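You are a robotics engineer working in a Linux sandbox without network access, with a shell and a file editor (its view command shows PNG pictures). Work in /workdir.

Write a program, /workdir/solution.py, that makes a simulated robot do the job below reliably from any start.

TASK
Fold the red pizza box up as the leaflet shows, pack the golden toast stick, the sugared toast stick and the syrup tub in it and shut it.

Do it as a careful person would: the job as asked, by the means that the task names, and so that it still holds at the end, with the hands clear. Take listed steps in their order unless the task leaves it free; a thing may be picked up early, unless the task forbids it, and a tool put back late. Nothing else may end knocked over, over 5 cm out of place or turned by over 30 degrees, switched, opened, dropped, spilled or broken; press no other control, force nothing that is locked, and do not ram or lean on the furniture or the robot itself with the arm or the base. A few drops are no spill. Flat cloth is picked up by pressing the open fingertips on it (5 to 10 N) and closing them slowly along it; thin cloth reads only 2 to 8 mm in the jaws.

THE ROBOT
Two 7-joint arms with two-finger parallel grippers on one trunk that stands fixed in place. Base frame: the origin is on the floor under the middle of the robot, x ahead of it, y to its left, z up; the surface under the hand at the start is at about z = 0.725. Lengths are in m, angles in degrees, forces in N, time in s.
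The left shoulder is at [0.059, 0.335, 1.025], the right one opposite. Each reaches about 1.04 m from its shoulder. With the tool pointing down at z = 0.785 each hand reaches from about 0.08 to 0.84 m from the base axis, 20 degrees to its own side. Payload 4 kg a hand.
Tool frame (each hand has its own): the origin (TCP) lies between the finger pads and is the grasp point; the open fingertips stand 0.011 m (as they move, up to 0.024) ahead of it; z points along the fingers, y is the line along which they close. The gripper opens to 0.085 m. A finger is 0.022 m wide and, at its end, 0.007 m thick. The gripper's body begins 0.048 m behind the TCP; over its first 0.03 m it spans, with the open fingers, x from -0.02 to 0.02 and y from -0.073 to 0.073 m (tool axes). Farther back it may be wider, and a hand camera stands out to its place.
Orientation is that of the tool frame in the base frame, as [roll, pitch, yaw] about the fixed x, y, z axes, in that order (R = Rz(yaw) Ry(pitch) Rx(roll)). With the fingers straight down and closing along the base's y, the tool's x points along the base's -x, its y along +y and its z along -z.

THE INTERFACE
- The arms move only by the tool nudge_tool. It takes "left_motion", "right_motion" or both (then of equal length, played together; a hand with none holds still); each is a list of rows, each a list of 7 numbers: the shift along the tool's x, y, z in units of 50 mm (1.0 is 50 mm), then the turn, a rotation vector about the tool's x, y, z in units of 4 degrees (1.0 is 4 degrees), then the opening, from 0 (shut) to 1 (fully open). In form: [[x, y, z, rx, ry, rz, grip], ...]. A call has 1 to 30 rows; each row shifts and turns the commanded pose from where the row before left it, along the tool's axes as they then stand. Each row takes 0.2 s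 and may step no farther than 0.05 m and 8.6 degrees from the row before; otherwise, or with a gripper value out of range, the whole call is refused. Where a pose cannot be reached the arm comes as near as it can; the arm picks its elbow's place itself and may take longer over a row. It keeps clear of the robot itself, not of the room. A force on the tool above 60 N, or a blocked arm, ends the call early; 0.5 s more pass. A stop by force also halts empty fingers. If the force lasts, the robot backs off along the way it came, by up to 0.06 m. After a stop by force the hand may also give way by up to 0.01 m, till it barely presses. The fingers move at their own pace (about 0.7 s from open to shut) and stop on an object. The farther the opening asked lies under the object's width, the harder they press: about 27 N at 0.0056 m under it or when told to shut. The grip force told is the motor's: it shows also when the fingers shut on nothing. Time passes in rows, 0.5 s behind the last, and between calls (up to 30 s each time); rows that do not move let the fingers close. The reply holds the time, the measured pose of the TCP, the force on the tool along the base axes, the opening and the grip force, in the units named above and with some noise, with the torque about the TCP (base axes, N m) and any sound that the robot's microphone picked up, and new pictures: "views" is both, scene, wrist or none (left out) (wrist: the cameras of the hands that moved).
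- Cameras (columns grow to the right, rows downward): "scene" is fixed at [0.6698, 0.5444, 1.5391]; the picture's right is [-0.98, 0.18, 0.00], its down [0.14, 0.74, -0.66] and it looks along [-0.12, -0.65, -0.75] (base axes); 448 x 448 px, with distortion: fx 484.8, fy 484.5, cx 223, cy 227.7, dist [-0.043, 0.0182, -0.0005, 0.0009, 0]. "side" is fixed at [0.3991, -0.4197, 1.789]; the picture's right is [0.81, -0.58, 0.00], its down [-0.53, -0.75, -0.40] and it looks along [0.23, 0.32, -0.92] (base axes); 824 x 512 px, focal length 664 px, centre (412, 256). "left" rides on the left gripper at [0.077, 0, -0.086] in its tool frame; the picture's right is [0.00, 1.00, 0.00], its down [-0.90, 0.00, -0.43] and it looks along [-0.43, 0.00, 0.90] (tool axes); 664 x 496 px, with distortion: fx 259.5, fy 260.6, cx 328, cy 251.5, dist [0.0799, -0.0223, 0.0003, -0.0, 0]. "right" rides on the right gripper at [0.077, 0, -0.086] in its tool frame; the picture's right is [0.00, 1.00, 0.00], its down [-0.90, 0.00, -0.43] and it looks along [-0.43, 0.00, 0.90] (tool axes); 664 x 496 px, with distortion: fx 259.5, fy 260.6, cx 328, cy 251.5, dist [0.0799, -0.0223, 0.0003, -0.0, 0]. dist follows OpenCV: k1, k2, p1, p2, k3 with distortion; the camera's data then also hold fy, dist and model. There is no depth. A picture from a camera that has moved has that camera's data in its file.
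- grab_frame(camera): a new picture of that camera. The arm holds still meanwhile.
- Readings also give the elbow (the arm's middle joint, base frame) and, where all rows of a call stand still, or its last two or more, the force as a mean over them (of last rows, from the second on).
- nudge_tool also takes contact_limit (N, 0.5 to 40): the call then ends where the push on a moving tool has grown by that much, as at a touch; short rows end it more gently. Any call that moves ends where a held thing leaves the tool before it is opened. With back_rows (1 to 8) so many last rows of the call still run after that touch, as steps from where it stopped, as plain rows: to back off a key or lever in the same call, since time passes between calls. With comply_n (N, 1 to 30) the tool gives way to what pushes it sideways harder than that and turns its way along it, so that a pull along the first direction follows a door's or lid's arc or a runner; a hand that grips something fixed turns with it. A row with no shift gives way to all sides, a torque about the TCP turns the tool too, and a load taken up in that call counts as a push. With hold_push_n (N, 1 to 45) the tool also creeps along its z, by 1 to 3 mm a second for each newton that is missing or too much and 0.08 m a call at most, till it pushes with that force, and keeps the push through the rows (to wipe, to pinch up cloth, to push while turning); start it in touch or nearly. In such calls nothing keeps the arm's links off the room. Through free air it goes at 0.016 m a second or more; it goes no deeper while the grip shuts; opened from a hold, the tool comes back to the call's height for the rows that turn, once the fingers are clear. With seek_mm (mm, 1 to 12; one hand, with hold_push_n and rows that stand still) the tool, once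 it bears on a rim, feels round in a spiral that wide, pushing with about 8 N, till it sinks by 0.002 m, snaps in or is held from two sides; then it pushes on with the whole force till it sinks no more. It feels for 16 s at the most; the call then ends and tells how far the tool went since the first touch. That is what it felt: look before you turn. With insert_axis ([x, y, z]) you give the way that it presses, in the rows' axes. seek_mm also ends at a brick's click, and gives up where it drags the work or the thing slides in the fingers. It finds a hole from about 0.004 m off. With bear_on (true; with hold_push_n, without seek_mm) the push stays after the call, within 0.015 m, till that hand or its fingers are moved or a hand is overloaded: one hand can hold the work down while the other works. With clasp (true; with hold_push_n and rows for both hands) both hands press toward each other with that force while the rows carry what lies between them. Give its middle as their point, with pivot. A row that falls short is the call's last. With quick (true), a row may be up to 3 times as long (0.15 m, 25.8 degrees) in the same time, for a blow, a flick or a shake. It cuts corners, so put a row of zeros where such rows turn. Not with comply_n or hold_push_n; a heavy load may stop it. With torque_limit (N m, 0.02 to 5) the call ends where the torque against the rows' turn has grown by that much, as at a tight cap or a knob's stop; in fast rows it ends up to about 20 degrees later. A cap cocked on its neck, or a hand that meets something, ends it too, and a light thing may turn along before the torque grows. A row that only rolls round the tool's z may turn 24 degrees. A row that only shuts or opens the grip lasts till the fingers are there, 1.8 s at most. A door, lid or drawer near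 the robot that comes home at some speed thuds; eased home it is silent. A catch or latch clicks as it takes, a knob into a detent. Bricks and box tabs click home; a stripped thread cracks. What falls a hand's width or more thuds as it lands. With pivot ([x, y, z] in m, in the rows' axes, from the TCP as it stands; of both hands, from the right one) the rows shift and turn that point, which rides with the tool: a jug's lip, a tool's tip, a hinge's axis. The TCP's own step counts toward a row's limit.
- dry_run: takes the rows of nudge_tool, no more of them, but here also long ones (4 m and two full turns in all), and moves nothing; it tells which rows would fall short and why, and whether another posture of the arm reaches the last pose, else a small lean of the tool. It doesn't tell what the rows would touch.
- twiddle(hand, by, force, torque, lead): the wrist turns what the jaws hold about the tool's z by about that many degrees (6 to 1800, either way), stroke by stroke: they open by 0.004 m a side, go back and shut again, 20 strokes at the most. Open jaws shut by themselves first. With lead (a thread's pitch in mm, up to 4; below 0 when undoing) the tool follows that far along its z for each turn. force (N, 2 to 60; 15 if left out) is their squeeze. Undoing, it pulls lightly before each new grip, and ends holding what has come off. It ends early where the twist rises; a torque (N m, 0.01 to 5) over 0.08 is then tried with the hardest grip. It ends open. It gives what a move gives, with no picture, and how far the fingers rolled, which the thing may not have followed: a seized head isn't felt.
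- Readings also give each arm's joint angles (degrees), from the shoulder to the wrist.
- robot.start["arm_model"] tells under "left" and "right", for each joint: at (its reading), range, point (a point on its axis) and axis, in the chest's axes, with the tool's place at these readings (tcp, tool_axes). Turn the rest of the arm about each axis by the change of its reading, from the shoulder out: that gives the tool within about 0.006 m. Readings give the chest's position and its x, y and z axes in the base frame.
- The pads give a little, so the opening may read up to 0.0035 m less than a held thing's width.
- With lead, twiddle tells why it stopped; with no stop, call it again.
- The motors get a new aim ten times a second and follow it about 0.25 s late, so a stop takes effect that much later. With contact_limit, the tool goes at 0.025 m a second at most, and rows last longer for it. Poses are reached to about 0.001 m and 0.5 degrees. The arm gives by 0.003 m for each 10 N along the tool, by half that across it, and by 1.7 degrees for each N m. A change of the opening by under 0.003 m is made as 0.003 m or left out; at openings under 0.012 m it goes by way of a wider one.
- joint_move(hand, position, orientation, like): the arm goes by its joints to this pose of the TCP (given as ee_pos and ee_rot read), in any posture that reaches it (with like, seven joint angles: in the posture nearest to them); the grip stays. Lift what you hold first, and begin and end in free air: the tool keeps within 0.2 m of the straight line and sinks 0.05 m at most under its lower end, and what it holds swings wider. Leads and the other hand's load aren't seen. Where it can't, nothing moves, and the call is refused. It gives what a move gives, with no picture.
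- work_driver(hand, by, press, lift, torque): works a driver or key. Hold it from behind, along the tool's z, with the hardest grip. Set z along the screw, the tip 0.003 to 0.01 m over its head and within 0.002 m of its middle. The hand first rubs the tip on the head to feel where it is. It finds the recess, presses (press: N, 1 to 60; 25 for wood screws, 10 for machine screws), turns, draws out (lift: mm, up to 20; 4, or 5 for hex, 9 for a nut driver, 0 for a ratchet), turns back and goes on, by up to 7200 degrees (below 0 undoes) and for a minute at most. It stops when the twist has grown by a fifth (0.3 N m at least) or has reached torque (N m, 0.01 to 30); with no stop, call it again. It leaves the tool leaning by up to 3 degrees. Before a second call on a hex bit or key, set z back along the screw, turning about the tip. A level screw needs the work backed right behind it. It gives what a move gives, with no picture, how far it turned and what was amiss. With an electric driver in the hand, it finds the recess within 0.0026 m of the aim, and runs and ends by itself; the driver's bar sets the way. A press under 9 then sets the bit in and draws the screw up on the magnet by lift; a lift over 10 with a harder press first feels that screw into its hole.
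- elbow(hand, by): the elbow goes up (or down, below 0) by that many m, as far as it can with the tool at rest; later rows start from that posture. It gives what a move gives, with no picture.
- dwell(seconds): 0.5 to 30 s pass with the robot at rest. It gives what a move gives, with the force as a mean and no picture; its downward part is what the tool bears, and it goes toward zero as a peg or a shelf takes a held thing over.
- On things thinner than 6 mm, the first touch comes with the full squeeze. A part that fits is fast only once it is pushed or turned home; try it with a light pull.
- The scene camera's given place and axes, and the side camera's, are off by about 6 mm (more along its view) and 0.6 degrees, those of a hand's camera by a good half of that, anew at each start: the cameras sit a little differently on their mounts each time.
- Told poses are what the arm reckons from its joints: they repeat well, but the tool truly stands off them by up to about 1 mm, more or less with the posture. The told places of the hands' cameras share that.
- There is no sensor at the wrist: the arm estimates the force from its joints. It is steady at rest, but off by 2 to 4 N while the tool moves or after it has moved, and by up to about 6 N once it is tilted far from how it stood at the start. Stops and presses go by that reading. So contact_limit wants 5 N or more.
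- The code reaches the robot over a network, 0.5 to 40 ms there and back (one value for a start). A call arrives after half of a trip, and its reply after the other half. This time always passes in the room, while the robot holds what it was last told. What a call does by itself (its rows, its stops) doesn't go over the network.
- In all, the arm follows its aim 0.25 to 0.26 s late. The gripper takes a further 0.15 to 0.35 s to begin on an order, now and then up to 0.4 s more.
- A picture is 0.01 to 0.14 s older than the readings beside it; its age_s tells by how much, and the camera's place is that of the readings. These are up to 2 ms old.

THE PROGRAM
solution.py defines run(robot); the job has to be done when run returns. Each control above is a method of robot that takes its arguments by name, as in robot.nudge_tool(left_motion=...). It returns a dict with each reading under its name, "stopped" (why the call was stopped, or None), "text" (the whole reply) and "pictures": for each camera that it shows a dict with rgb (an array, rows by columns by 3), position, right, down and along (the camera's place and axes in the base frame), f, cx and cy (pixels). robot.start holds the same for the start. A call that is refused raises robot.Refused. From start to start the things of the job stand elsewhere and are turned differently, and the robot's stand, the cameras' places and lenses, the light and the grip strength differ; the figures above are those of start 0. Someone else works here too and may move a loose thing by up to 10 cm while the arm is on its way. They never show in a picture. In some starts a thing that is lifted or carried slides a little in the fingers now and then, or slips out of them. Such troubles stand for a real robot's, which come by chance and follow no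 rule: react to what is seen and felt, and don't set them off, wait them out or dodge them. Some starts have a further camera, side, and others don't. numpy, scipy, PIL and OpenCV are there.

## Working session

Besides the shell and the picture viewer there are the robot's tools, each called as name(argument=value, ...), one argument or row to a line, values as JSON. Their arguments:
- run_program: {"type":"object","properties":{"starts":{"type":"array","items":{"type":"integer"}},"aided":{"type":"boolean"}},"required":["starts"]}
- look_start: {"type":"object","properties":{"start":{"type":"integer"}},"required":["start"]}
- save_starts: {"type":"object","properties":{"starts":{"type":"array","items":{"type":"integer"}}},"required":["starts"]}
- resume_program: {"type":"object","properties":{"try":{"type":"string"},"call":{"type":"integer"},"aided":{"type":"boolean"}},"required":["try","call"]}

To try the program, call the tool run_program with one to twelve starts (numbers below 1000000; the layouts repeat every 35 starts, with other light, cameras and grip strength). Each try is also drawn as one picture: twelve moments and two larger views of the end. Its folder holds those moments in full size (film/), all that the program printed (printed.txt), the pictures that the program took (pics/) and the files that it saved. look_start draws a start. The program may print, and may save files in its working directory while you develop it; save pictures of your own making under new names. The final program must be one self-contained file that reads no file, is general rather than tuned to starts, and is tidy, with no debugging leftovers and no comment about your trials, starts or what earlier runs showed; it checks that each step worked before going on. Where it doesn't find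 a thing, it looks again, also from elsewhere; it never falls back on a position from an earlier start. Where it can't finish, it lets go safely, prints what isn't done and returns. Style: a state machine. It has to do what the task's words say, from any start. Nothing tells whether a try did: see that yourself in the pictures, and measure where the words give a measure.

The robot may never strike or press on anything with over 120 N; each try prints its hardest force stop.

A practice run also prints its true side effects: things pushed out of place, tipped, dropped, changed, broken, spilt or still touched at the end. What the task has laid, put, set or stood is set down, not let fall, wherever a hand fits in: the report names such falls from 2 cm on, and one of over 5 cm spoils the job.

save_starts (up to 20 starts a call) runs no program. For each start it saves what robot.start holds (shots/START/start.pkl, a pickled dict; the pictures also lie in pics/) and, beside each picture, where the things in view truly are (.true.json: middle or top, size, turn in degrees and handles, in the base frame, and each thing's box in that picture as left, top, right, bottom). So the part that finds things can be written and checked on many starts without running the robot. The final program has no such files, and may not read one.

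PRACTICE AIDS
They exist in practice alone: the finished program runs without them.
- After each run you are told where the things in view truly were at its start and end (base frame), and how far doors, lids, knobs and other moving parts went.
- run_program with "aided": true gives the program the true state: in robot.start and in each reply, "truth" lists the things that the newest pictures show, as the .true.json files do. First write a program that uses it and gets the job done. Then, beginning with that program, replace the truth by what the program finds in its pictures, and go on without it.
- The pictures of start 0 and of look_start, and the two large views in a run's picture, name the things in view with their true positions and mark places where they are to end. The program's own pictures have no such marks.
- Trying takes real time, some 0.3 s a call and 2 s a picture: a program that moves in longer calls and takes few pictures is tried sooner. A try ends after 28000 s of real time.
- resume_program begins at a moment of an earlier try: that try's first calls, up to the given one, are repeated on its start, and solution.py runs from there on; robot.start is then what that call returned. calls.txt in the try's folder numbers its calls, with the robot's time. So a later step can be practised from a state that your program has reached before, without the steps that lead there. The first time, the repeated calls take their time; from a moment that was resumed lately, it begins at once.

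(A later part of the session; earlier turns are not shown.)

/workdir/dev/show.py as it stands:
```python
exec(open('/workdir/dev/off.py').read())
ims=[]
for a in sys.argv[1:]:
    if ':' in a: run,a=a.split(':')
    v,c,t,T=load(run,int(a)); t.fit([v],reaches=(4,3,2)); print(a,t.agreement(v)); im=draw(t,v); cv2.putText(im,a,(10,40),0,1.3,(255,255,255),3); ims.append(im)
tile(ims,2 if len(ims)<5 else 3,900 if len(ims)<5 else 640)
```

run_program(
  starts=[27,29,30,32,33,34],
  aided=true,
)

```text
start 27: the program ran to its end; ended at 759 s after 402 calls; force stops 0; side effects: none; picture: runs/062_start27/film.png
truly, at the start (base frame, m): red pizza box middle [0.562, -0.105, 0.726], turned 77.0 degrees; golden toast stick middle [0.661, 0.204, 0.743], turned 109.0 degrees; red pizza box inside top [0.561, -0.105, 0.728], turned 77.0 degrees; sugared toast stick middle [0.603, 0.189, 0.743], turned 100.0 degrees; syrup tub middle [0.54, 0.172, 0.747], turned 105.0 degrees; purple straw middle [0.57, 0.35, 0.8], turned 0.0 degrees; red pizza box back wall middle [0.458, -0.082, 0.726], turned to -0.0 degrees (shut 90.0, open 0.0); red pizza box left side middle [0.54, -0.205, 0.726], turned to -0.0 degrees (shut 90.0, open 0.0); red pizza box left back ear middle [0.435, -0.181, 0.726], turned to 0.0 degrees (shut 90.0, open 0.0); yellow straw middle [0.62, 0.35, 0.8], turned 0.0 degrees; red pizza box right side middle [0.585, -0.006, 0.726], turned to -0.0 degrees (shut 90.0, open 0.0); red pizza box front wall middle [0.667, -0.129, 0.726], turned to -0.0 degrees (shut 90.0, open 0.0); red pizza box right back ear middle [0.481, 0.018, 0.726], turned to 0.0 degrees (shut 90.0, open 0.0); red pizza box left front ear middle [0.644, -0.229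, 0.726], turned to -0.0 degrees (shut 90.0, open 0.0); red pizza box wall top middle [0.695, -0.136, 0.726], turned to -0.0 degrees (shut 90.0, open 0.0); green straw middle [0.67, 0.35, 0.8], turned 0.0 degrees
truly, at the end (base frame, m): red pizza box middle [0.512, -0.067, 0.726], turned 178.0 degrees; golden toast stick middle [0.561, -0.071, 0.738], turned 86.0 degrees; red pizza box inside top [0.512, -0.069, 0.728], turned 178.0 degrees; sugared toast stick middle [0.517, -0.067, 0.738], turned 88.0 degrees; syrup tub middle [0.473, -0.066, 0.742], turned -167.0 degrees; red pizza box lid middle [0.512, -0.074, 0.778], turned to 92.0 degrees (shut 90.0, open 0.0); red pizza box right lid wing middle [0.442, -0.068, 0.759], turned to 96.0 degrees (shut 90.0, open 0.0); red pizza box wall top middle [0.515, 0.011, 0.778], turned to 83.8 degrees (shut 90.0, open 0.0); red pizza box right side middle [0.435, -0.064, 0.752], turned to 89.2 degrees (shut 90.0, open 0.0); red pizza box right back ear middle [0.461, -0.144, 0.752], turned to 89.6 degrees (shut 90.0, open 0.0); purple straw middle [0.57, 0.35, 0.8], turned 0.0 degrees; red pizza box lid flap middle [0.515, 0.003, 0.758], turned to 87.7 degrees (shut 90.0, open 0.0); red pizza box back wall middle [0.509, -0.15, 0.752], turned to 87.5 degrees (shut 90.0, open 0.0); red pizza box right front ear middle [0.468, 0.013, 0.752], turned to 89.6 degrees (shut 90.0, open 0.0); red pizza box inner wall middle [0.515, 0.008, 0.753], turned to 95.4 degrees (shut 90.0, open 0.0); red pizza box front wall middle [0.515, 0.015, 0.752], turned to 89.5 degrees (shut 90.0, open 0.0)
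truly, parts that move: red pizza box back wall turns from 90 (shut) to 0 (open) degrees: -0 at the start, -1.7 to 90.6 on the way, 87.5 at the end; red pizza box left side turns from 90 (shut) to 0 (open) degrees: -0 at the start, -0 to 145.5 on the way, 89.5 at the end; red pizza box left back ear turns from 90 (shut) to 0 (open) degrees: 0 at the start, -25.6 to 152.4 on the way, 89.4 at the end; red pizza box right side turns from 90 (shut) to 0 (open) degrees: -0 at the start, -0 to 144 on the way, 89.2 at the end; red pizza box front wall turns from 90 (shut) to 0 (open) degrees: -0 at the start, -0 to 90.6 on the way, 89.5 at the end; red pizza box right back ear turns from 90 (shut) to 0 (open) degrees: 0 at the start, -21.4 to 159.3 on the way, 89.6 at the end; red pizza box left front ear turns from 90 (shut) to 0 (open) degrees: -0 at the start, -25.7 to 150.8 on the way, 89.6 at the end; red pizza box wall top turns from 90 (shut) to 0 (open) degrees: -0 at the start, -0 to 84.8 on the way, 83.8 at the end
DONE None

start 29: the program ran to its end; ended at 729 s after 385 calls; force stops 0; side effects: none; picture: runs/062_start29/film.png
truly, at the start (base frame, m): red pizza box middle [0.573, -0.261, 0.726], turned 118.0 degrees; golden toast stick middle [0.65, 0.071, 0.743], turned 69.0 degrees; red pizza box inside top [0.571, -0.262, 0.728], turned 118.0 degrees; sugared toast stick middle [0.596, 0.095, 0.743], turned 60.0 degrees; syrup tub middle [0.537, 0.122, 0.747], turned 65.0 degrees; purple straw middle [0.57, 0.25, 0.8], turned 0.0 degrees; yellow straw middle [0.62, 0.25, 0.8], turned 0.0 degrees; serving slate middle [0.591, 0.098, 0.729], turned 65.0 degrees; green straw middle [0.67, 0.25, 0.8], turned 0.0 degrees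; straw holder middle [0.62, 0.25, 0.741], turned 0.0 degrees; red pizza box back wall middle [0.478, -0.311, 0.726], turned to -0.0 degrees (shut 90.0, open 0.0); red pizza box lid middle [0.388, -0.359, 0.726], turned to 0.0 degrees (shut 90.0, open 0.0); red pizza box left back ear middle [0.526, -0.401, 0.726], turned to 0.0 degrees (shut 90.0, open 0.0); red pizza box left lid wing middle [0.428, -0.442, 0.726], turned to 0.0 degrees (shut 90.0, open 0.0); red pizza box right back ear middle [0.431, -0.221, 0.726], turned to 0.0 degrees (shut 90.0, open 0.0); red pizza box right lid wing middle [0.342, -0.28, 0.726], turned to 0.0 degrees (shut 90.0, open 0.0)
truly, at the end (base frame, m): red pizza box middle [0.512, -0.081, 0.726], turned 178.0 degrees; golden toast stick middle [0.56, -0.083, 0.738], turned 87.0 degrees; red pizza box inside top [0.512, -0.082, 0.728], turned 178.0 degrees; sugared toast stick middle [0.516, -0.08, 0.738], turned 88.0 degrees; syrup tub middle [0.474, -0.079, 0.742], turned 154.0 degrees; red pizza box lid middle [0.512, -0.088, 0.777], turned to 92.8 degrees (shut 90.0, open 0.0); purple straw middle [0.57, 0.25, 0.8], turned 0.0 degrees; red pizza box right lid wing middle [0.442, -0.083, 0.757], turned to 97.0 degrees (shut 90.0, open 0.0); red pizza box wall top middle [0.514, -0.002, 0.778], turned to 90.4 degrees (shut 90.0, open 0.0); red pizza box right side middle [0.435, -0.079, 0.752], turned to 89.3 degrees (shut 90.0, open 0.0); red pizza box right back ear middle [0.461, -0.158, 0.752], turned to 89.4 degrees (shut 90.0, open 0.0); red pizza box lid flap middle [0.514, -0.01, 0.756], turned to 86.9 degrees (shut 90.0, open 0.0); red pizza box right front ear middle [0.466, -0.001, 0.752], turned to 89.6 degrees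 (shut 90.0, open 0.0); red pizza box back wall middle [0.51, -0.163, 0.752], turned to 87.6 degrees (shut 90.0, open 0.0); yellow straw middle [0.62, 0.25, 0.8], turned 0.0 degrees; red pizza box inner wall middle [0.514, -0.006, 0.752], turned to 88.8 degrees (shut 90.0, open 0.0)
truly, parts that move: red pizza box back wall turns from 90 (shut) to 0 (open) degrees: -0 at the start, -1.4 to 90.6 on the way, 87.6 at the end; red pizza box lid turns from 90 (shut) to 0 (open) degrees: 0 at the start, -0.4 to 92.8 on the way, 92.8 at the end; red pizza box left back ear turns from 90 (shut) to 0 (open) degrees: 0 at the start, -16.6 to 147.7 on the way, 89.4 at the end; red pizza box left lid wing turns from 90 (shut) to 0 (open) degrees: 0 at the start, 0 to 164.4 on the way, 90.8 at the end; red pizza box right back ear turns from 90 (shut) to 0 (open) degrees: 0 at the start, -27.6 to 162 on the way, 89.4 at the end; red pizza box right lid wing turns from 90 (shut) to 0 (open) degrees: 0 at the start, 0 to 166.1 on the way, 97 at the end; red pizza box right side turns from 90 (shut) to 0 (open) degrees: -0 at the start, -0 to 146.2 on the way, 89.3 at the end; red pizza box left side turns from 90 (shut) to 0 (open) degrees: -0 at the start, -0 to 142.2 on the way, 89.4 at the end
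DONE None

start 30: the program ran to its end; ended at 739 s after 383 calls; force stops 0; side effects: none; picture: runs/062_start30/film.png
truly, at the start (base frame, m): red pizza box middle [0.544, -0.133, 0.726], turned -145.0 degrees; golden toast stick middle [0.645, 0.232, 0.743], turned 141.0 degrees; red pizza box inside top [0.545, -0.134, 0.728], turned -145.0 degrees; sugared toast stick middle [0.604, 0.188, 0.743], turned 132.0 degrees; syrup tub middle [0.559, 0.141, 0.747], turned 137.0 degrees; purple straw middle [0.57, 0.35, 0.8], turned 0.0 degrees; red pizza box right side middle [0.46, -0.191, 0.726], turned to -0.0 degrees (shut 90.0, open 0.0); red pizza box right back ear middle [0.521, -0.279, 0.726], turned to 0.0 degrees (shut 90.0, open 0.0); red pizza box back wall middle [0.605, -0.221, 0.726], turned to -0.0 degrees (shut 90.0, open 0.0); yellow straw middle [0.62, 0.35, 0.8], turned 0.0 degrees; red pizza box right front ear middle [0.399, -0.103, 0.726], turned to -0.0 degrees (shut 90.0, open 0.0); red pizza box front wall middle [0.483, -0.045, 0.726], turned to -0.0 degrees (shut 90.0, open 0.0); green straw middle [0.67, 0.35, 0.8], turned 0.0 degrees; red pizza box left side middle [0.628, -0.074, 0.726], turned to -0.0 degrees (shut 90.0, open 0.0); red pizza box wall top middle [0.466, -0.021, 0.726], turned to -0.0 degrees (shut 90.0, open 0.0); red pizza box left back ear middle [0.689, -0.162, 0.726], turned to 0.0 degrees (shut 90.0, open 0.0)
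truly, at the end (base frame, m): red pizza box middle [0.51, -0.059, 0.726], turned 179.0 degrees; golden toast stick middle [0.559, -0.063, 0.738], turned 87.0 degrees; red pizza box inside top [0.51, -0.061, 0.728], turned 179.0 degrees; sugared toast stick middle [0.515, -0.06, 0.738], turned 89.0 degrees; syrup tub middle [0.473, -0.059, 0.742], turned -140.0 degrees; red pizza box lid middle [0.51, -0.067, 0.777], turned to 92.5 degrees (shut 90.0, open 0.0); red pizza box right lid wing middle [0.44, -0.062, 0.758], turned to 95.2 degrees (shut 90.0, open 0.0); red pizza box wall top middle [0.512, 0.019, 0.778], turned to 88.8 degrees (shut 90.0, open 0.0); red pizza box right side middle [0.434, -0.058, 0.752], turned to 89.3 degrees (shut 90.0, open 0.0); purple straw middle [0.57, 0.35, 0.8], turned 0.0 degrees; red pizza box right back ear middle [0.46, -0.137, 0.752], turned to 89.5 degrees (shut 90.0, open 0.0); red pizza box lid flap middle [0.512, 0.011, 0.756], turned to 87.2 degrees (shut 90.0, open 0.0); red pizza box back wall middle [0.509, -0.142, 0.752], turned to 87.5 degrees (shut 90.0, open 0.0); red pizza box right front ear middle [0.465, 0.02, 0.752], turned to 89.6 degrees (shut 90.0, open 0.0); red pizza box inner wall middle [0.512, 0.015, 0.752], turned to 90.4 degrees (shut 90.0, open 0.0); red pizza box front wall middle [0.512, 0.022, 0.752], turned to 89.4 degrees (shut 90.0, open 0.0)
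truly, parts that move: red pizza box right side turns from 90 (shut) to 0 (open) degrees: -0 at the start, -0 to 143.8 on the way, 89.3 at the end; red pizza box right back ear turns from 90 (shut) to 0 (open) degrees: 0 at the start, -21 to 160.5 on the way, 89.5 at the end; red pizza box back wall turns from 90 (shut) to 0 (open) degrees: -0 at the start, -1.4 to 90.5 on the way, 87.5 at the end; red pizza box right front ear turns from 90 (shut) to 0 (open) degrees: -0 at the start, -21.1 to 153 on the way, 89.6 at the end; red pizza box front wall turns from 90 (shut) to 0 (open) degrees: -0 at the start, -0 to 90.6 on the way, 89.4 at the end; red pizza box left side turns from 90 (shut) to 0 (open) degrees: -0 at the start, -0 to 141.8 on the way, 89.3 at the end; red pizza box wall top turns from 90 (shut) to 0 (open) degrees: -0 at the start, -0 to 90.6 on the way, 88.8 at the end; red pizza box left back ear turns from 90 (shut) to 0 (open) degrees: 0 at the start, -14.9 to 149.1 on the way, 89.4 at the end
DONE None

start 32: the program ran to its end; ended at 742 s after 398 calls; force stops 0; side effects: none; picture: runs/062_start32/film.png
truly, at the start (base frame, m): red pizza box middle [0.525, -0.084, 0.726], turned 66.0 degrees; golden toast stick middle [0.581, 0.173, 0.743], turned -94.0 degrees; red pizza box inside top [0.524, -0.083, 0.728], turned 66.0 degrees; sugared toast stick middle [0.64, 0.165, 0.743], turned -103.0 degrees; syrup tub middle [0.705, 0.156, 0.747], turned -98.0 degrees; purple straw middle [0.62, 0.3, 0.8], turned 0.0 degrees; yellow straw middle [0.67, 0.3, 0.8], turned 0.0 degrees; green straw middle [0.72, 0.3, 0.8], turned 0.0 degrees; red pizza box left back ear middle [0.386, -0.133, 0.726], turned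 to 0.0 degrees (shut 90.0, open 0.0); red pizza box left side middle [0.484, -0.177, 0.726], turned to -0.0 degrees (shut 90.0, open 0.0); purple straw cap middle [0.605, 0.37, 0.735], turned -90.0 degrees; red pizza box back wall middle [0.427, -0.04, 0.726], turned to -0.0 degrees (shut 90.0, open 0.0); purple beaker lid middle [0.575, 0.455, 0.735], turned -90.0 degrees; green straw cap middle [0.67, 0.37, 0.735], turned -90.0 degrees; straw holder middle [0.67, 0.3, 0.741], turned 0.0 degrees; red pizza box left lid wing middle [0.294, -0.081, 0.726], turned to 0.0 degrees (shut 90.0, open 0.0)
truly, at the end (base frame, m): red pizza box middle [0.513, -0.063, 0.726], turned 178.0 degrees; golden toast stick middle [0.562, -0.066, 0.738], turned -93.0 degrees; red pizza box inside top [0.513, -0.065, 0.728], turned 178.0 degrees; sugared toast stick middle [0.519, -0.063, 0.738], turned -92.0 degrees; syrup tub middle [0.476, -0.062, 0.742], turned -10.0 degrees; red pizza box lid middle [0.513, -0.07, 0.777], turned to 92.5 degrees (shut 90.0, open 0.0); red pizza box right lid wing middle [0.443, -0.064, 0.758], turned to 95.3 degrees (shut 90.0, open 0.0); red pizza box wall top middle [0.516, 0.015, 0.778], turned to 88.1 degrees (shut 90.0, open 0.0); red pizza box right side middle [0.437, -0.06, 0.752], turned to 89.3 degrees (shut 90.0, open 0.0); red pizza box right back ear middle [0.462, -0.14, 0.752], turned to 89.5 degrees (shut 90.0, open 0.0); red pizza box lid flap middle [0.516, 0.007, 0.756], turned to 87.2 degrees (shut 90.0, open 0.0); red pizza box right front ear middle [0.469, 0.017, 0.752], turned to 89.6 degrees (shut 90.0, open 0.0); red pizza box back wall middle [0.51, -0.146, 0.752], turned to 87.5 degrees (shut 90.0, open 0.0); red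 pizza box inner wall middle [0.516, 0.012, 0.753], turned to 91.1 degrees (shut 90.0, open 0.0); red pizza box front wall middle [0.516, 0.019, 0.752], turned to 89.4 degrees (shut 90.0, open 0.0); red pizza box left lid wing middle [0.585, -0.07, 0.758], turned to 90.8 degrees (shut 90.0, open 0.0)
truly, parts that move: red pizza box left back ear turns from 90 (shut) to 0 (open) degrees: 0 at the start, -21.2 to 148.1 on the way, 89.4 at the end; red pizza box left side turns from 90 (shut) to 0 (open) degrees: -0 at the start, -0 to 143.9 on the way, 89.3 at the end; red pizza box back wall turns from 90 (shut) to 0 (open) degrees: -0 at the start, -1.3 to 90.6 on the way, 87.5 at the end; red pizza box left lid wing turns from 90 (shut) to 0 (open) degrees: 0 at the start, 0 to 165.2 on the way, 90.8 at the end; red pizza box right lid wing turns from 90 (shut) to 0 (open) degrees: 0 at the start, 0 to 163.2 on the way, 95.3 at the end; red pizza box right back ear turns from 90 (shut) to 0 (open) degrees: 0 at the start, -19.6 to 160.2 on the way, 89.5 at the end; red pizza box left front ear turns from 90 (shut) to 0 (open) degrees: -0 at the start, -21.3 to 151.4 on the way, 89.6 at the end; red pizza box front wall turns from 90 (shut) to 0 (open) degrees: -0 at the start, -0 to 90.7 on the way, 89.4 at the end
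DONE None

start 33: the program ran to its end; ended at 791 s after 428 calls; force stops 0; side effects: none; picture: runs/062_start33/film.png
truly, at the start (base frame, m): red pizza box middle [0.561, -0.149, 0.726], turned 157.0 degrees; golden toast stick middle [0.592, 0.138, 0.743], turned 111.0 degrees; red pizza box inside top [0.561, -0.15, 0.728], turned 157.0 degrees; sugared toast stick middle [0.535, 0.12, 0.743], turned 102.0 degrees; syrup tub middle [0.473, 0.1, 0.747], turned 107.0 degrees; purple straw middle [0.57, 0.25, 0.8], turned 0.0 degrees; yellow straw middle [0.62, 0.25, 0.8], turned 0.0 degrees; red pizza box back wall middle [0.52, -0.248, 0.726], turned to -0.0 degrees (shut 90.0, open 0.0); red pizza box right side middle [0.467, -0.109, 0.726], turned to -0.0 degrees (shut 90.0, open 0.0); red pizza box right back ear middle [0.426, -0.208, 0.726], turned to 0.0 degrees (shut 90.0, open 0.0); green straw middle [0.67, 0.25, 0.8], turned 0.0 degrees; red pizza box left side middle [0.656, -0.188, 0.726], turned to -0.0 degrees (shut 90.0, open 0.0); red pizza box left back ear middle [0.615, -0.286, 0.726], turned to 0.0 degrees (shut 90.0, open 0.0); red pizza box front wall middle [0.602, -0.049, 0.726], turned to -0.0 degrees (shut 90.0, open 0.0); red pizza box lid middle [0.481, -0.342, 0.726], turned to 0.0 degrees (shut 90.0, open 0.0); red pizza box right front ear middle [0.508, -0.01, 0.726], turned to -0.0 degrees (shut 90.0, open 0.0)
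truly, at the end (base frame, m): red pizza box middle [0.515, -0.106, 0.726], turned 177.0 degrees; golden toast stick middle [0.564, -0.111, 0.738], turned 86.0 degrees; red pizza box inside top [0.515, -0.108, 0.728], turned 177.0 degrees; sugared toast stick middle [0.521, -0.106, 0.738], turned 87.0 degrees; syrup tub middle [0.477, -0.106, 0.742], turned -166.0 degrees; red pizza box lid middle [0.515, -0.113, 0.777], turned to 92.1 degrees (shut 90.0, open 0.0); purple straw middle [0.57, 0.25, 0.8], turned 0.0 degrees; red pizza box right lid wing middle [0.445, -0.106, 0.757], turned to 95.9 degrees (shut 90.0, open 0.0); red pizza box wall top middle [0.519, -0.028, 0.778], turned to 82.9 degrees (shut 90.0, open 0.0); red pizza box right side middle [0.438, -0.102, 0.752], turned to 89.3 degrees (shut 90.0, open 0.0); red pizza box right back ear middle [0.463, -0.182, 0.752], turned to 89.5 degrees (shut 90.0, open 0.0); red pizza box lid flap middle [0.519, -0.036, 0.755], turned to 87.7 degrees (shut 90.0, open 0.0); red pizza box back wall middle [0.511, -0.189, 0.752], turned to 88.3 degrees (shut 90.0, open 0.0); red pizza box right front ear middle [0.471, -0.026, 0.752], turned to 89.6 degrees (shut 90.0, open 0.0); red pizza box inner wall middle [0.519, -0.032, 0.753], turned to 96.2 degrees (shut 90.0, open 0.0); red pizza box front wall middle [0.519, -0.025, 0.752], turned to 89.5 degrees (shut 90.0, open 0.0)
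truly, parts that move: red pizza box back wall turns from 90 (shut) to 0 (open) degrees: -0 at the start, -1.3 to 90.6 on the way, 88.3 at the end; red pizza box right side turns from 90 (shut) to 0 (open) degrees: -0 at the start, -0 to 143.5 on the way, 89.3 at the end; red pizza box right back ear turns from 90 (shut) to 0 (open) degrees: 0 at the start, -20.3 to 159.9 on the way, 89.5 at the end; red pizza box left side turns from 90 (shut) to 0 (open) degrees: -0 at the start, -0 to 142.5 on the way, 89.5 at the end; red pizza box left back ear turns from 90 (shut) to 0 (open) degrees: 0 at the start, -17.4 to 148.9 on the way, 89.5 at the end; red pizza box front wall turns from 90 (shut) to 0 (open) degrees: -0 at the start, -0.1 to 90.6 on the way, 89.5 at the end; red pizza box lid turns from 90 (shut) to 0 (open) degrees: 0 at the start, -1.6 to 92.1 on the way, 92.1 at the end; red pizza box right front ear turns from 90 (shut) to 0 (open) degrees: -0 at the start, -20.3 to 155.3 on the way, 89.6 at the end
DONE None

start 34: the program ran to its end; ended at 577 s after 304 calls; force stops 0; side effects: none; picture: runs/062_start34/film.png
truly, at the start (base frame, m): red pizza box middle [0.505, -0.013, 0.726], turned 99.0 degrees; golden toast stick middle [0.558, 0.221, 0.743], turned -68.0 degrees; red pizza box inside top [0.503, -0.014, 0.728], turned 99.0 degrees; sugared toast stick middle [0.615, 0.24, 0.743], turned -77.0 degrees; syrup tub middle [0.677, 0.26, 0.747], turned -72.0 degrees; purple straw middle [0.57, 0.4, 0.8], turned 0.0 degrees; yellow straw middle [0.62, 0.4, 0.8], turned 0.0 degrees; red pizza box left side middle [0.521, -0.114, 0.726], turned to -0.0 degrees (shut 90.0, open 0.0); green straw middle [0.67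, 0.4, 0.8], turned 0.0 degrees; red pizza box left front ear middle [0.627, -0.097, 0.726], turned to -0.0 degrees (shut 90.0, open 0.0); red pizza box left back ear middle [0.416, -0.131, 0.726], turned to 0.0 degrees (shut 90.0, open 0.0); straw holder middle [0.62, 0.4, 0.741], turned 0.0 degrees; purple straw cap middle [0.555, 0.47, 0.735], turned -90.0 degrees; red pizza box front wall middle [0.611, 0.004, 0.726], turned to -0.0 degrees (shut 90.0, open 0.0); red pizza box back wall middle [0.399, -0.03, 0.726], turned to -0.0 degrees (shut 90.0, open 0.0); red pizza box wall top middle [0.639, 0.008, 0.726], turned to -0.0 degrees (shut 90.0, open 0.0)
truly, at the end (base frame, m): red pizza box middle [0.51, -0.067, 0.727], turned 180.0 degrees; golden toast stick middle [0.558, 0.221, 0.743], turned -68.0 degrees; red pizza box inside top [0.51, -0.068, 0.728], turned 180.0 degrees; sugared toast stick middle [0.615, 0.24, 0.743], turned -77.0 degrees; syrup tub middle [0.677, 0.26, 0.747], turned -72.0 degrees; red pizza box right back ear middle [0.461, -0.143, 0.752], turned to 93.2 degrees (shut 90.0, open 0.0); red pizza box right lid wing middle [0.417, -0.279, 0.727], turned to 0.3 degrees (shut 90.0, open 0.0); red pizza box left back ear middle [0.558, -0.148, 0.752], turned to 84.5 degrees (shut 90.0, open 0.0); red pizza box lid middle [0.509, -0.276, 0.726], turned to 0.0 degrees (shut 90.0, open 0.0); red pizza box back wall middle [0.51, -0.174, 0.727], turned to -0.0 degrees (shut 90.0, open 0.0); red pizza box lid flap middle [0.509, -0.364, 0.744], turned to 55.9 degrees (shut 90.0, open 0.0); purple straw middle [0.57, 0.4, 0.8], turned 0.0 degrees; red pizza box right side middle [0.433, -0.066, 0.752], turned to 89.2 degrees (shut 90.0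, open 0.0); red pizza box left lid wing middle [0.601, -0.279, 0.727], turned to 0.4 degrees (shut 90.0, open 0.0); yellow straw middle [0.62, 0.4, 0.8], turned 0.0 degrees; red pizza box left side middle [0.586, -0.067, 0.752], turned to 89.8 degrees (shut 90.0, open 0.0)
truly, parts that move: red pizza box left side turns from 90 (shut) to 0 (open) degrees: -0 at the start, -0 to 145.3 on the way, 89.8 at the end; red pizza box left front ear turns from 90 (shut) to 0 (open) degrees: -0 at the start, -25.1 to 151 on the way, 89.6 at the end; red pizza box left back ear turns from 90 (shut) to 0 (open) degrees: 0 at the start, -25.1 to 148 on the way, 84.5 at the end; red pizza box front wall turns from 90 (shut) to 0 (open) degrees: -0 at the start, -0.2 to 90.6 on the way, 89.4 at the end; red pizza box back wall turns from 90 (shut) to 0 (open) degrees: -0 at the start, -1.7 to 0.3 on the way, -0 at the end; red pizza box wall top turns from 90 (shut) to 0 (open) degrees: -0 at the start, -0 to 90.7 on the way, 89.3 at the end; red pizza box right side turns from 90 (shut) to 0 (open) degrees: -0 at the start, -0 to 144.7 on the way, 89.2 at the end; red pizza box right back ear turns from 90 (shut) to 0 (open) degrees: 0 at the start, -23.3 to 162.4 on the way, 93.2 at the end
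['folding the box', 'packing the golden toast stick', 'packing the sugared toast stick', 'packing the syrup tub', 'shutting the box']
```

```bash
cd /workdir; dev/s 062
```

```text
--- 062_start27
 surve@0 calib@9
     CAL [(205, 1), (215, 1), (231, 0), (218, 0)] [[1.5, 0.6, 2.5, 0.0, 0.1, -0.1], [-0.4, 3.0, 6.6, -0.1, 0.1, 0.2]]
 sides@26 sides@60 sides@95 ears@100 ears@116 ears@135 front@139 front@162 tray@186 lid@191 lid@225 lid@250 lid@275 back@280
     ARM 294 159 [159, 190, 199] [ 279.1 101.1 1302. ] [ 399. 28.5 1020.4] [ 329. -114.2 1265. ] [ 579.3 38.6 1151.9]
 back@295 pack@300 pack@320
     SNAG pack: stopped in row 3 (left hand): the held thing left the tool
 pack@336
     GAUGE False floor 8 err 0.5 -1.1 -0.2 z 18 tilt 0
 pack@363 pack@383 shut@383 shut@398
     DONE None
--- 062_start29
 surve@0 calib@9
     CAL [(216, 3), (198, 3), (211, 0), (189, 1)] [[2.6, 5.1, 2.1, 0.2, 0.0, -0.1], [1.3, 0.2, -2.1, -0.3, -0.1, -0.1]]
 sides@26 sides@62 sides@97 ears@102 ears@118 ears@137 front@141 front@164 tray@188 lid@193 lid@228 lid@253 lid@278 back@283 back@297 pack@302 pack@322 pack@346 pack@366 shut@366 shut@381
     DONE None
--- 062_start30
 surve@0 calib@9
     CAL [(205, 4), (239, 2), (204, 0), (224, 1)] [[1.7, 1.8, 2.4, -0.0, -0.2, -0.1], [2.9, 0.8, 4.7, -0.3, 0.0, -0.0]]
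 sides@26 sides@61 sides@97 ears@102 ears@118 ears@137 front@141 front@163 tray@187 lid@192 lid@226 lid@250 lid@276 back@281 back@296 pack@301 pack@323 pack@344 pack@364 shut@364 shut@379
     DONE None
--- 062_start32
 surve@0 calib@9
     CAL [(204, 0), (201, 2), (219, 1), (231, 2)] [[0.1, 2.2, -1.4, -0.2, 0.2, -0.1], [4.6, -1.9, -2.8, 0.0, -0.1, -0.1]]
 sides@26 sides@60 sides@97 ears@102 ears@117 ears@136 front@140 front@162 tray@186 lid@191 lid@226 lid@250 lid@276 back@281 back@295 pack@300 pack@320
     FOOD 327 sugared toast stick (14, 14) False c=-1.00 floor 8.0
     SNAG pack: the sugared toast stick is not where it was
 pack@332
     GAUGE False floor 8 err 0.8 0.2 0.3 z 18 tilt 0
 pack@359 pack@379 shut@379 shut@394
     DONE None
--- 062_start33
 surve@0 calib@9
     CAL [(250, 5), (223, 2), (241, 2), (212, 0)] [[1.2, -0.9, -0.6, 0.1, 0.4, 0.1], [-0.6, -3.0, -0.2, 0.1, -0.1, -0.1]]
 sides@26 sides@62 sides@98 ears@103 ears@119 ears@138 front@142 front@165
     SEE 173 left ok (248, 11) at 516 -225 181.9 err 0.2 -5.0 -0.1 0.2s
 tray@190 lid@195 lid@230
     SEE 234 right ok (227, 4) at 509 -96 180.0 err -1.4 -0.4 0.0 LF=52(54) LW=30(0) RW=-0(0) 1.9s
 lid@243
     SEE 248 right ok (227, 5) at 509 -98 180.0 err -0.8 -0.6 -0.0 LF=51(54) LW=30(0) RW=-1(0) 2.0s
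 lid@257
     SEE 262 right ok (219, 4) at 510 -99 179.8 err -1.2 0.5 -0.2 LF=51(54) LW=32(0) RW=-0(0) 2.1s
 lid@271 lid@297 lid@323 back@328 back@343 pack@348 pack@368 pack@389 pack@409 shut@409 shut@424
     SEE 428 right ok (235, 0) at 514 -109 177.0 err -1.0 -3.3 0.0 BW=91(88) L=88(92) LF=69(88) 1.9s
     DONE None
--- 062_start34
 surve@0 calib@9
     CAL [(203, 5), (219, 2), (215, 0), (199, 9)] [[-0.6, 0.7, 1.9, -0.3, -0.1, 0.1], [2.6, -0.0, 0.6, -0.1, 0.0, -0.0]]
 sides@26
     SEE 42 right BAD (73, 120) at 535 -207 92.4 err 1.8 -50.0 -0.6 LS=107(0) RS=18(0) 4.3s
 sides@72 sides@107 ears@112 ears@128 ears@147 front@151 front@174 tray@200 lid@205 lid@239
     SEE 243 right ok (227, 3) at 509 -61 180.3 err 0.1 2.5 0.3 LF=53(56) LW=30(0) RW=-0(0) 2.0s
 lid@252
     SEE 257 right ok (228, 5) at 509 -61 180.2 err 0.4 2.6 0.2 LF=52(56) LW=32(0) RW=-0(0) 2.1s
 lid@266
     SEE 271 right ok (226, 4) at 510 -62 180.0 err -0.5 2.0 0.0 LF=53(56) LW=32(0) RW=-1(0) 2.0s
 lid@280
     SEE 285 right ok (235, 3) at 510 -63 180.0 err 0.6 2.7 -0.0 LF=53(56) LW=32(0) RW=-0(0) 2.0s
 lid@294
     SEE 299 right ok (221, 5) at 510 -64 179.8 err -0.1 2.7 -0.2 LF=52(56) LW=31(0) RW=-0(0) 2.0s
     TROUBLE folding the left wing failed 4 times
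```

```bash
cd /workdir; export OMP_NUM_THREADS=1; sed -n '/== crease_lid @ 239/,/== crease_lid @ 266/p' runs/062_start34/log.txt | grep -v "rise<\|station<" | cut -c1-150 | sed 's/||.*//' | head -20; sed -n '/== fold_sides @ 26/,/== fold_sides @ 72/p' runs/062_start34/log.txt | grep -v "rise<\|station<" | cut -c1-200 | head -40; python3 dev/show.py 062_start34:243 42; cat dev/off.py
```

```text
== crease_lid @ 239 t=457
  SEE 243 right ok (227, 3) at 509 -61 180.3 err 0.1 2.5 0.3 LF=53(56) LW=30(0) RW=-0(0) 2.0s
  SEE 248 right ok (174, 4) at 508 -61 180.7 err -0.7 2.0 0.7  0.3s
 [249] 478s press<pin l [ 35 193   6] e[-1  1 10] F[ 1 -4 14] w0/30 
 [250] 478s press<pin l [ 34 195   5] e[-2  2 19] F[ 3 -8 26] w0/29 
  SEE 252 right ok (176, 9) at 509 -63 180.6 err -0.9 2.1 0.6 LW=-0(0) 0.9s
== crease_lid @ 252 t=479
  SEE 257 right ok (228, 5) at 509 -61 180.2 err 0.4 2.6 0.2 LF=52(56) LW=32(0) RW=-0(0) 2.1s
  SEE 262 right ok (174, 8) at 508 -62 180.7 err -0.6 2.2 0.7  0.3s
 [263] 504s press<pin l [ 35 193   6] e[-1  1 10] F[ 2 -6 14] w0/29 
 [264] 504s press<pin l [ 34 194   5] e[-2  2 19] F[ 4 -9 26] w0/30 
  SEE 266 right ok (175, 7) at 510 -64 180.5 err -0.1 1.7 0.5 LW=1(0) 0.8s
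== crease_lid @ 266 t=505
== fold_sides @ 26 t=49
  SEE 30 right ok (206, 4) at 505 -12 99.0 err -0.1 1.2 0.0 LS=-0(-0) RS=0(-0) 1.5s
  SEE 34 right ok (200, 3) at 505 -12 99.0 err -0.1 1.1 0.0  0.2s
 [35] 65s press<slide r [ 1 28  2] e[ 1 -0  6] F[-3  3 12] w86/2 || 505 -13 99
 [36] 65s press<slide r [ 1 28  2] e[ 1 -0  8] F[-4  3 15] w86/3 || 505 -13 99
 [37] 71s slide<ready r [-210   26    2] e[ 6 -4  8] F[ 6 -2 14] w87/6 || 533 -155 93 LBE=1
   !! 38 ['stopped in row 3 (right hand): the held thing left the tool; the commanded pose is now the measured one']
  SEE 42 right BAD (73, 120) at 535 -207 92.4 err 1.8 -50.0 -0.6 LS=107(0) RS=18(0) 4.3s
  SEE 42 right ok (217, 3) at 534 -156 92.7 err 0.5 1.3 -0.3 LS=-0(0) RS=1(0) 1.5s
  SEE 46 right ok (215, 5) at 533 -156 92.7 err 0.1 1.3 -0.3  0.3s
 [47] 87s press<slide r [-0 28  2] e[-0 -0  6] F[-3  3 13] w86/2 || 533 -157 93 LBE=1
 [48] 89s slide<ready r [-58  30   2] e[ 3 -2  5] F[ 4 -2  8] w86/4 || 533 -198 92 LBE=1
   !! 49 ['stopped in row 3 (right hand): the held thing left the tool; the commanded pose is now the measured one']
  SEE 53 right ok (229, 0) at 533 -197 91.5 err 0.8 1.6 -0.5 LS=0(0) RS=1(0) 1.4s
  SEE 57 right ok (229, 1) at 533 -197 91.5 err 1.2 1.7 -0.5  0.2s
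 [58] 104s press<pin l [ 37 -11   8] e[-1 -0 12] F[ 5  4 20] w0/30 || 533 -200 92 LBE=1
 [59] 105s press<pin l [ 37 -11   8] e[-1 -1 18] F[ 8  7 29] w0/30 || 533 -200 92 LBE=1
  SEE 61 right ok (224, 2) at 534 -198 91.5 err 1.1 1.9 -0.5  0.2s
 [62] 108s pry<crease r [-145    6   -0] e[-0  1  1] F[1 1 0] w0/32 || 533 -200 92 LBE=1
 [63] 109s pry<crease l [ 37 -10   8] e[ 0 -1 18] F[ 8  6 29] w0/30 | r [-140    5    0] e[-10  -0   1] F[-16   0  -0] w0/30 || 533 -200 92 LBE=1
 [64] 112s pry<crease r [-115    5   34] e[-4 -0  1] F[-7 -2 -0] w0/29 || 533 -200 91 LS=60 LBE=1
 [65] 113s pry<crease l [ 37 -10   8] e[-2 -1 18] F[ 7  5 29] w0/30 | r [-151    5   29] e[-0  0  0] F[ 1  0 -3] w0/32 || 533 -200 91 LS=27 LBE=1
 [66] 115s pry<crease r [-107    6  110] e[-1 -1 -1] F[-1 -1 -1] w0/31 || 534 -200 91 LS=27 LBE=1
  SEE 68 right ok (213, 1) at 535 -198 91.4 err 0.6 1.6 0.4 LS=27(27) 0.8s
 [69] 119s overfold<crease r [-136    5    2] e[-1 -0 -1] F[ 1 -1 -2] w0/32 || 534 -200 91 LS=27 LBE=1
 [71] 128s overfold<crease r [-57   4  23] e[-3 -1  4] F[-6  2  8] w0/30 || 534 -200 91 LS=145 LFE=-25 LBE=-25
 [72] 130s overfold<crease r [-102    5   80] e[-1 -0  0] F[-2 -1 -1] w0/31 || 534 -200 91 LS=84 LFE=-10 LBE=-10
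== fold_sides @ 72 t=130
243 (np.int64(225), np.int64(2))
42 (np.int64(224), np.int64(3))
import sys,glob,json,pickle,time,os
src=''.join(open(f).read() for f in sorted(glob.glob('/workdir/src/*.py')))
exec(compile(src,'solution','exec'))
np.set_printoptions(precision=2,suppress=True,linewidth=170)
def truth(s):
    T={}
    for f in glob.glob(f'/workdir/shots/{s}/pics/*.true.json'):
        for t in json.load(open(f))['things']: T[t['name']]=t
    return T
def shot(s): return pickle.load(open(f'/workdir/shots/{s}/start.pkl','rb'))
def pic(path):
    p=json.load(open(path+'.json')); p['rgb']=cv2.imread(path+'.png')[...,::-1]; return p
def draw(card,view,k=2,reach=2):
    im=cv2.resize(view.rgb[...,::-1].astype(np.uint8),None,fx=k,fy=k,interpolation=cv2.INTER_CUBIC)
    s=card.observe(view,reach)
    if s:
        px=view.project(card.locate(s['names'],s['flat']))
        for p,f,h in zip(px,s['found'],s['hidden']):
            cv2.circle(im,tuple(((p+.5)*k*16-8).astype(int)),int(12*k),(0,255,0) if f else (255,255,0) if h else (255,0,0),-1,cv2.LINE_AA,4)
    return im
AB={'front wall':'FW','wall top':'WT','inner wall':'IW','back wall':'BW','lid':'L','flap':'LF','left side':'LS','right side':'RS','left wing':'LW','right wing':'RW','left front ear':'LFE','right front ear':'RFE','left back ear':'LBE','right back ear':'RBE'}
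def load(run,n):
    d=sorted(glob.glob(f'/workdir/runs/{run}*'),key=len)[0]; f=glob.glob(f'{d}/view_{n:03d}_*.pkl')[0]; cam=f[:-4].split('_')[-1]
    belief,T,m=pickle.load(open(f,'rb'))
    tags=sorted(int(os.path.basename(x).split('_')[1]) for x in glob.glob(f'{d}/view_*.pkl'))
    pics=sorted(p for p in glob.glob(f'{d}/pics/*.png') if not os.path.basename(p).startswith('000_'))
    v=View(cam,pic(pics[tags.index(n)][:-4]),m[cam]); c=Card(0,0,0); c.state.update(belief); t=Card(0,0,0); t.state.update(belief)
    if 'box' in T: t.state.update(x=T['box']['centre'][0]*1000,y=T['box']['centre'][1]*1000,yaw=T['box']['yaw'])
    t.state.update({k:x['now'] for k,x in T.items() if k in PANELS and 'now' in x})
    return v,c,t,T
def tile(ims,cols=2,w=800):
    ims=[cv2.resize(i,(w,w*3//4),interpolation=cv2.INTER_AREA) for i in ims]
    while len(ims)%cols: ims.append(ims[0]*0)
    cv2.imwrite('/workdir/tmp/a.jpg',np.vstack([np.hstack(ims[i:i+cols]) for i in range(0,len(ims),cols)]),[1,90])
```

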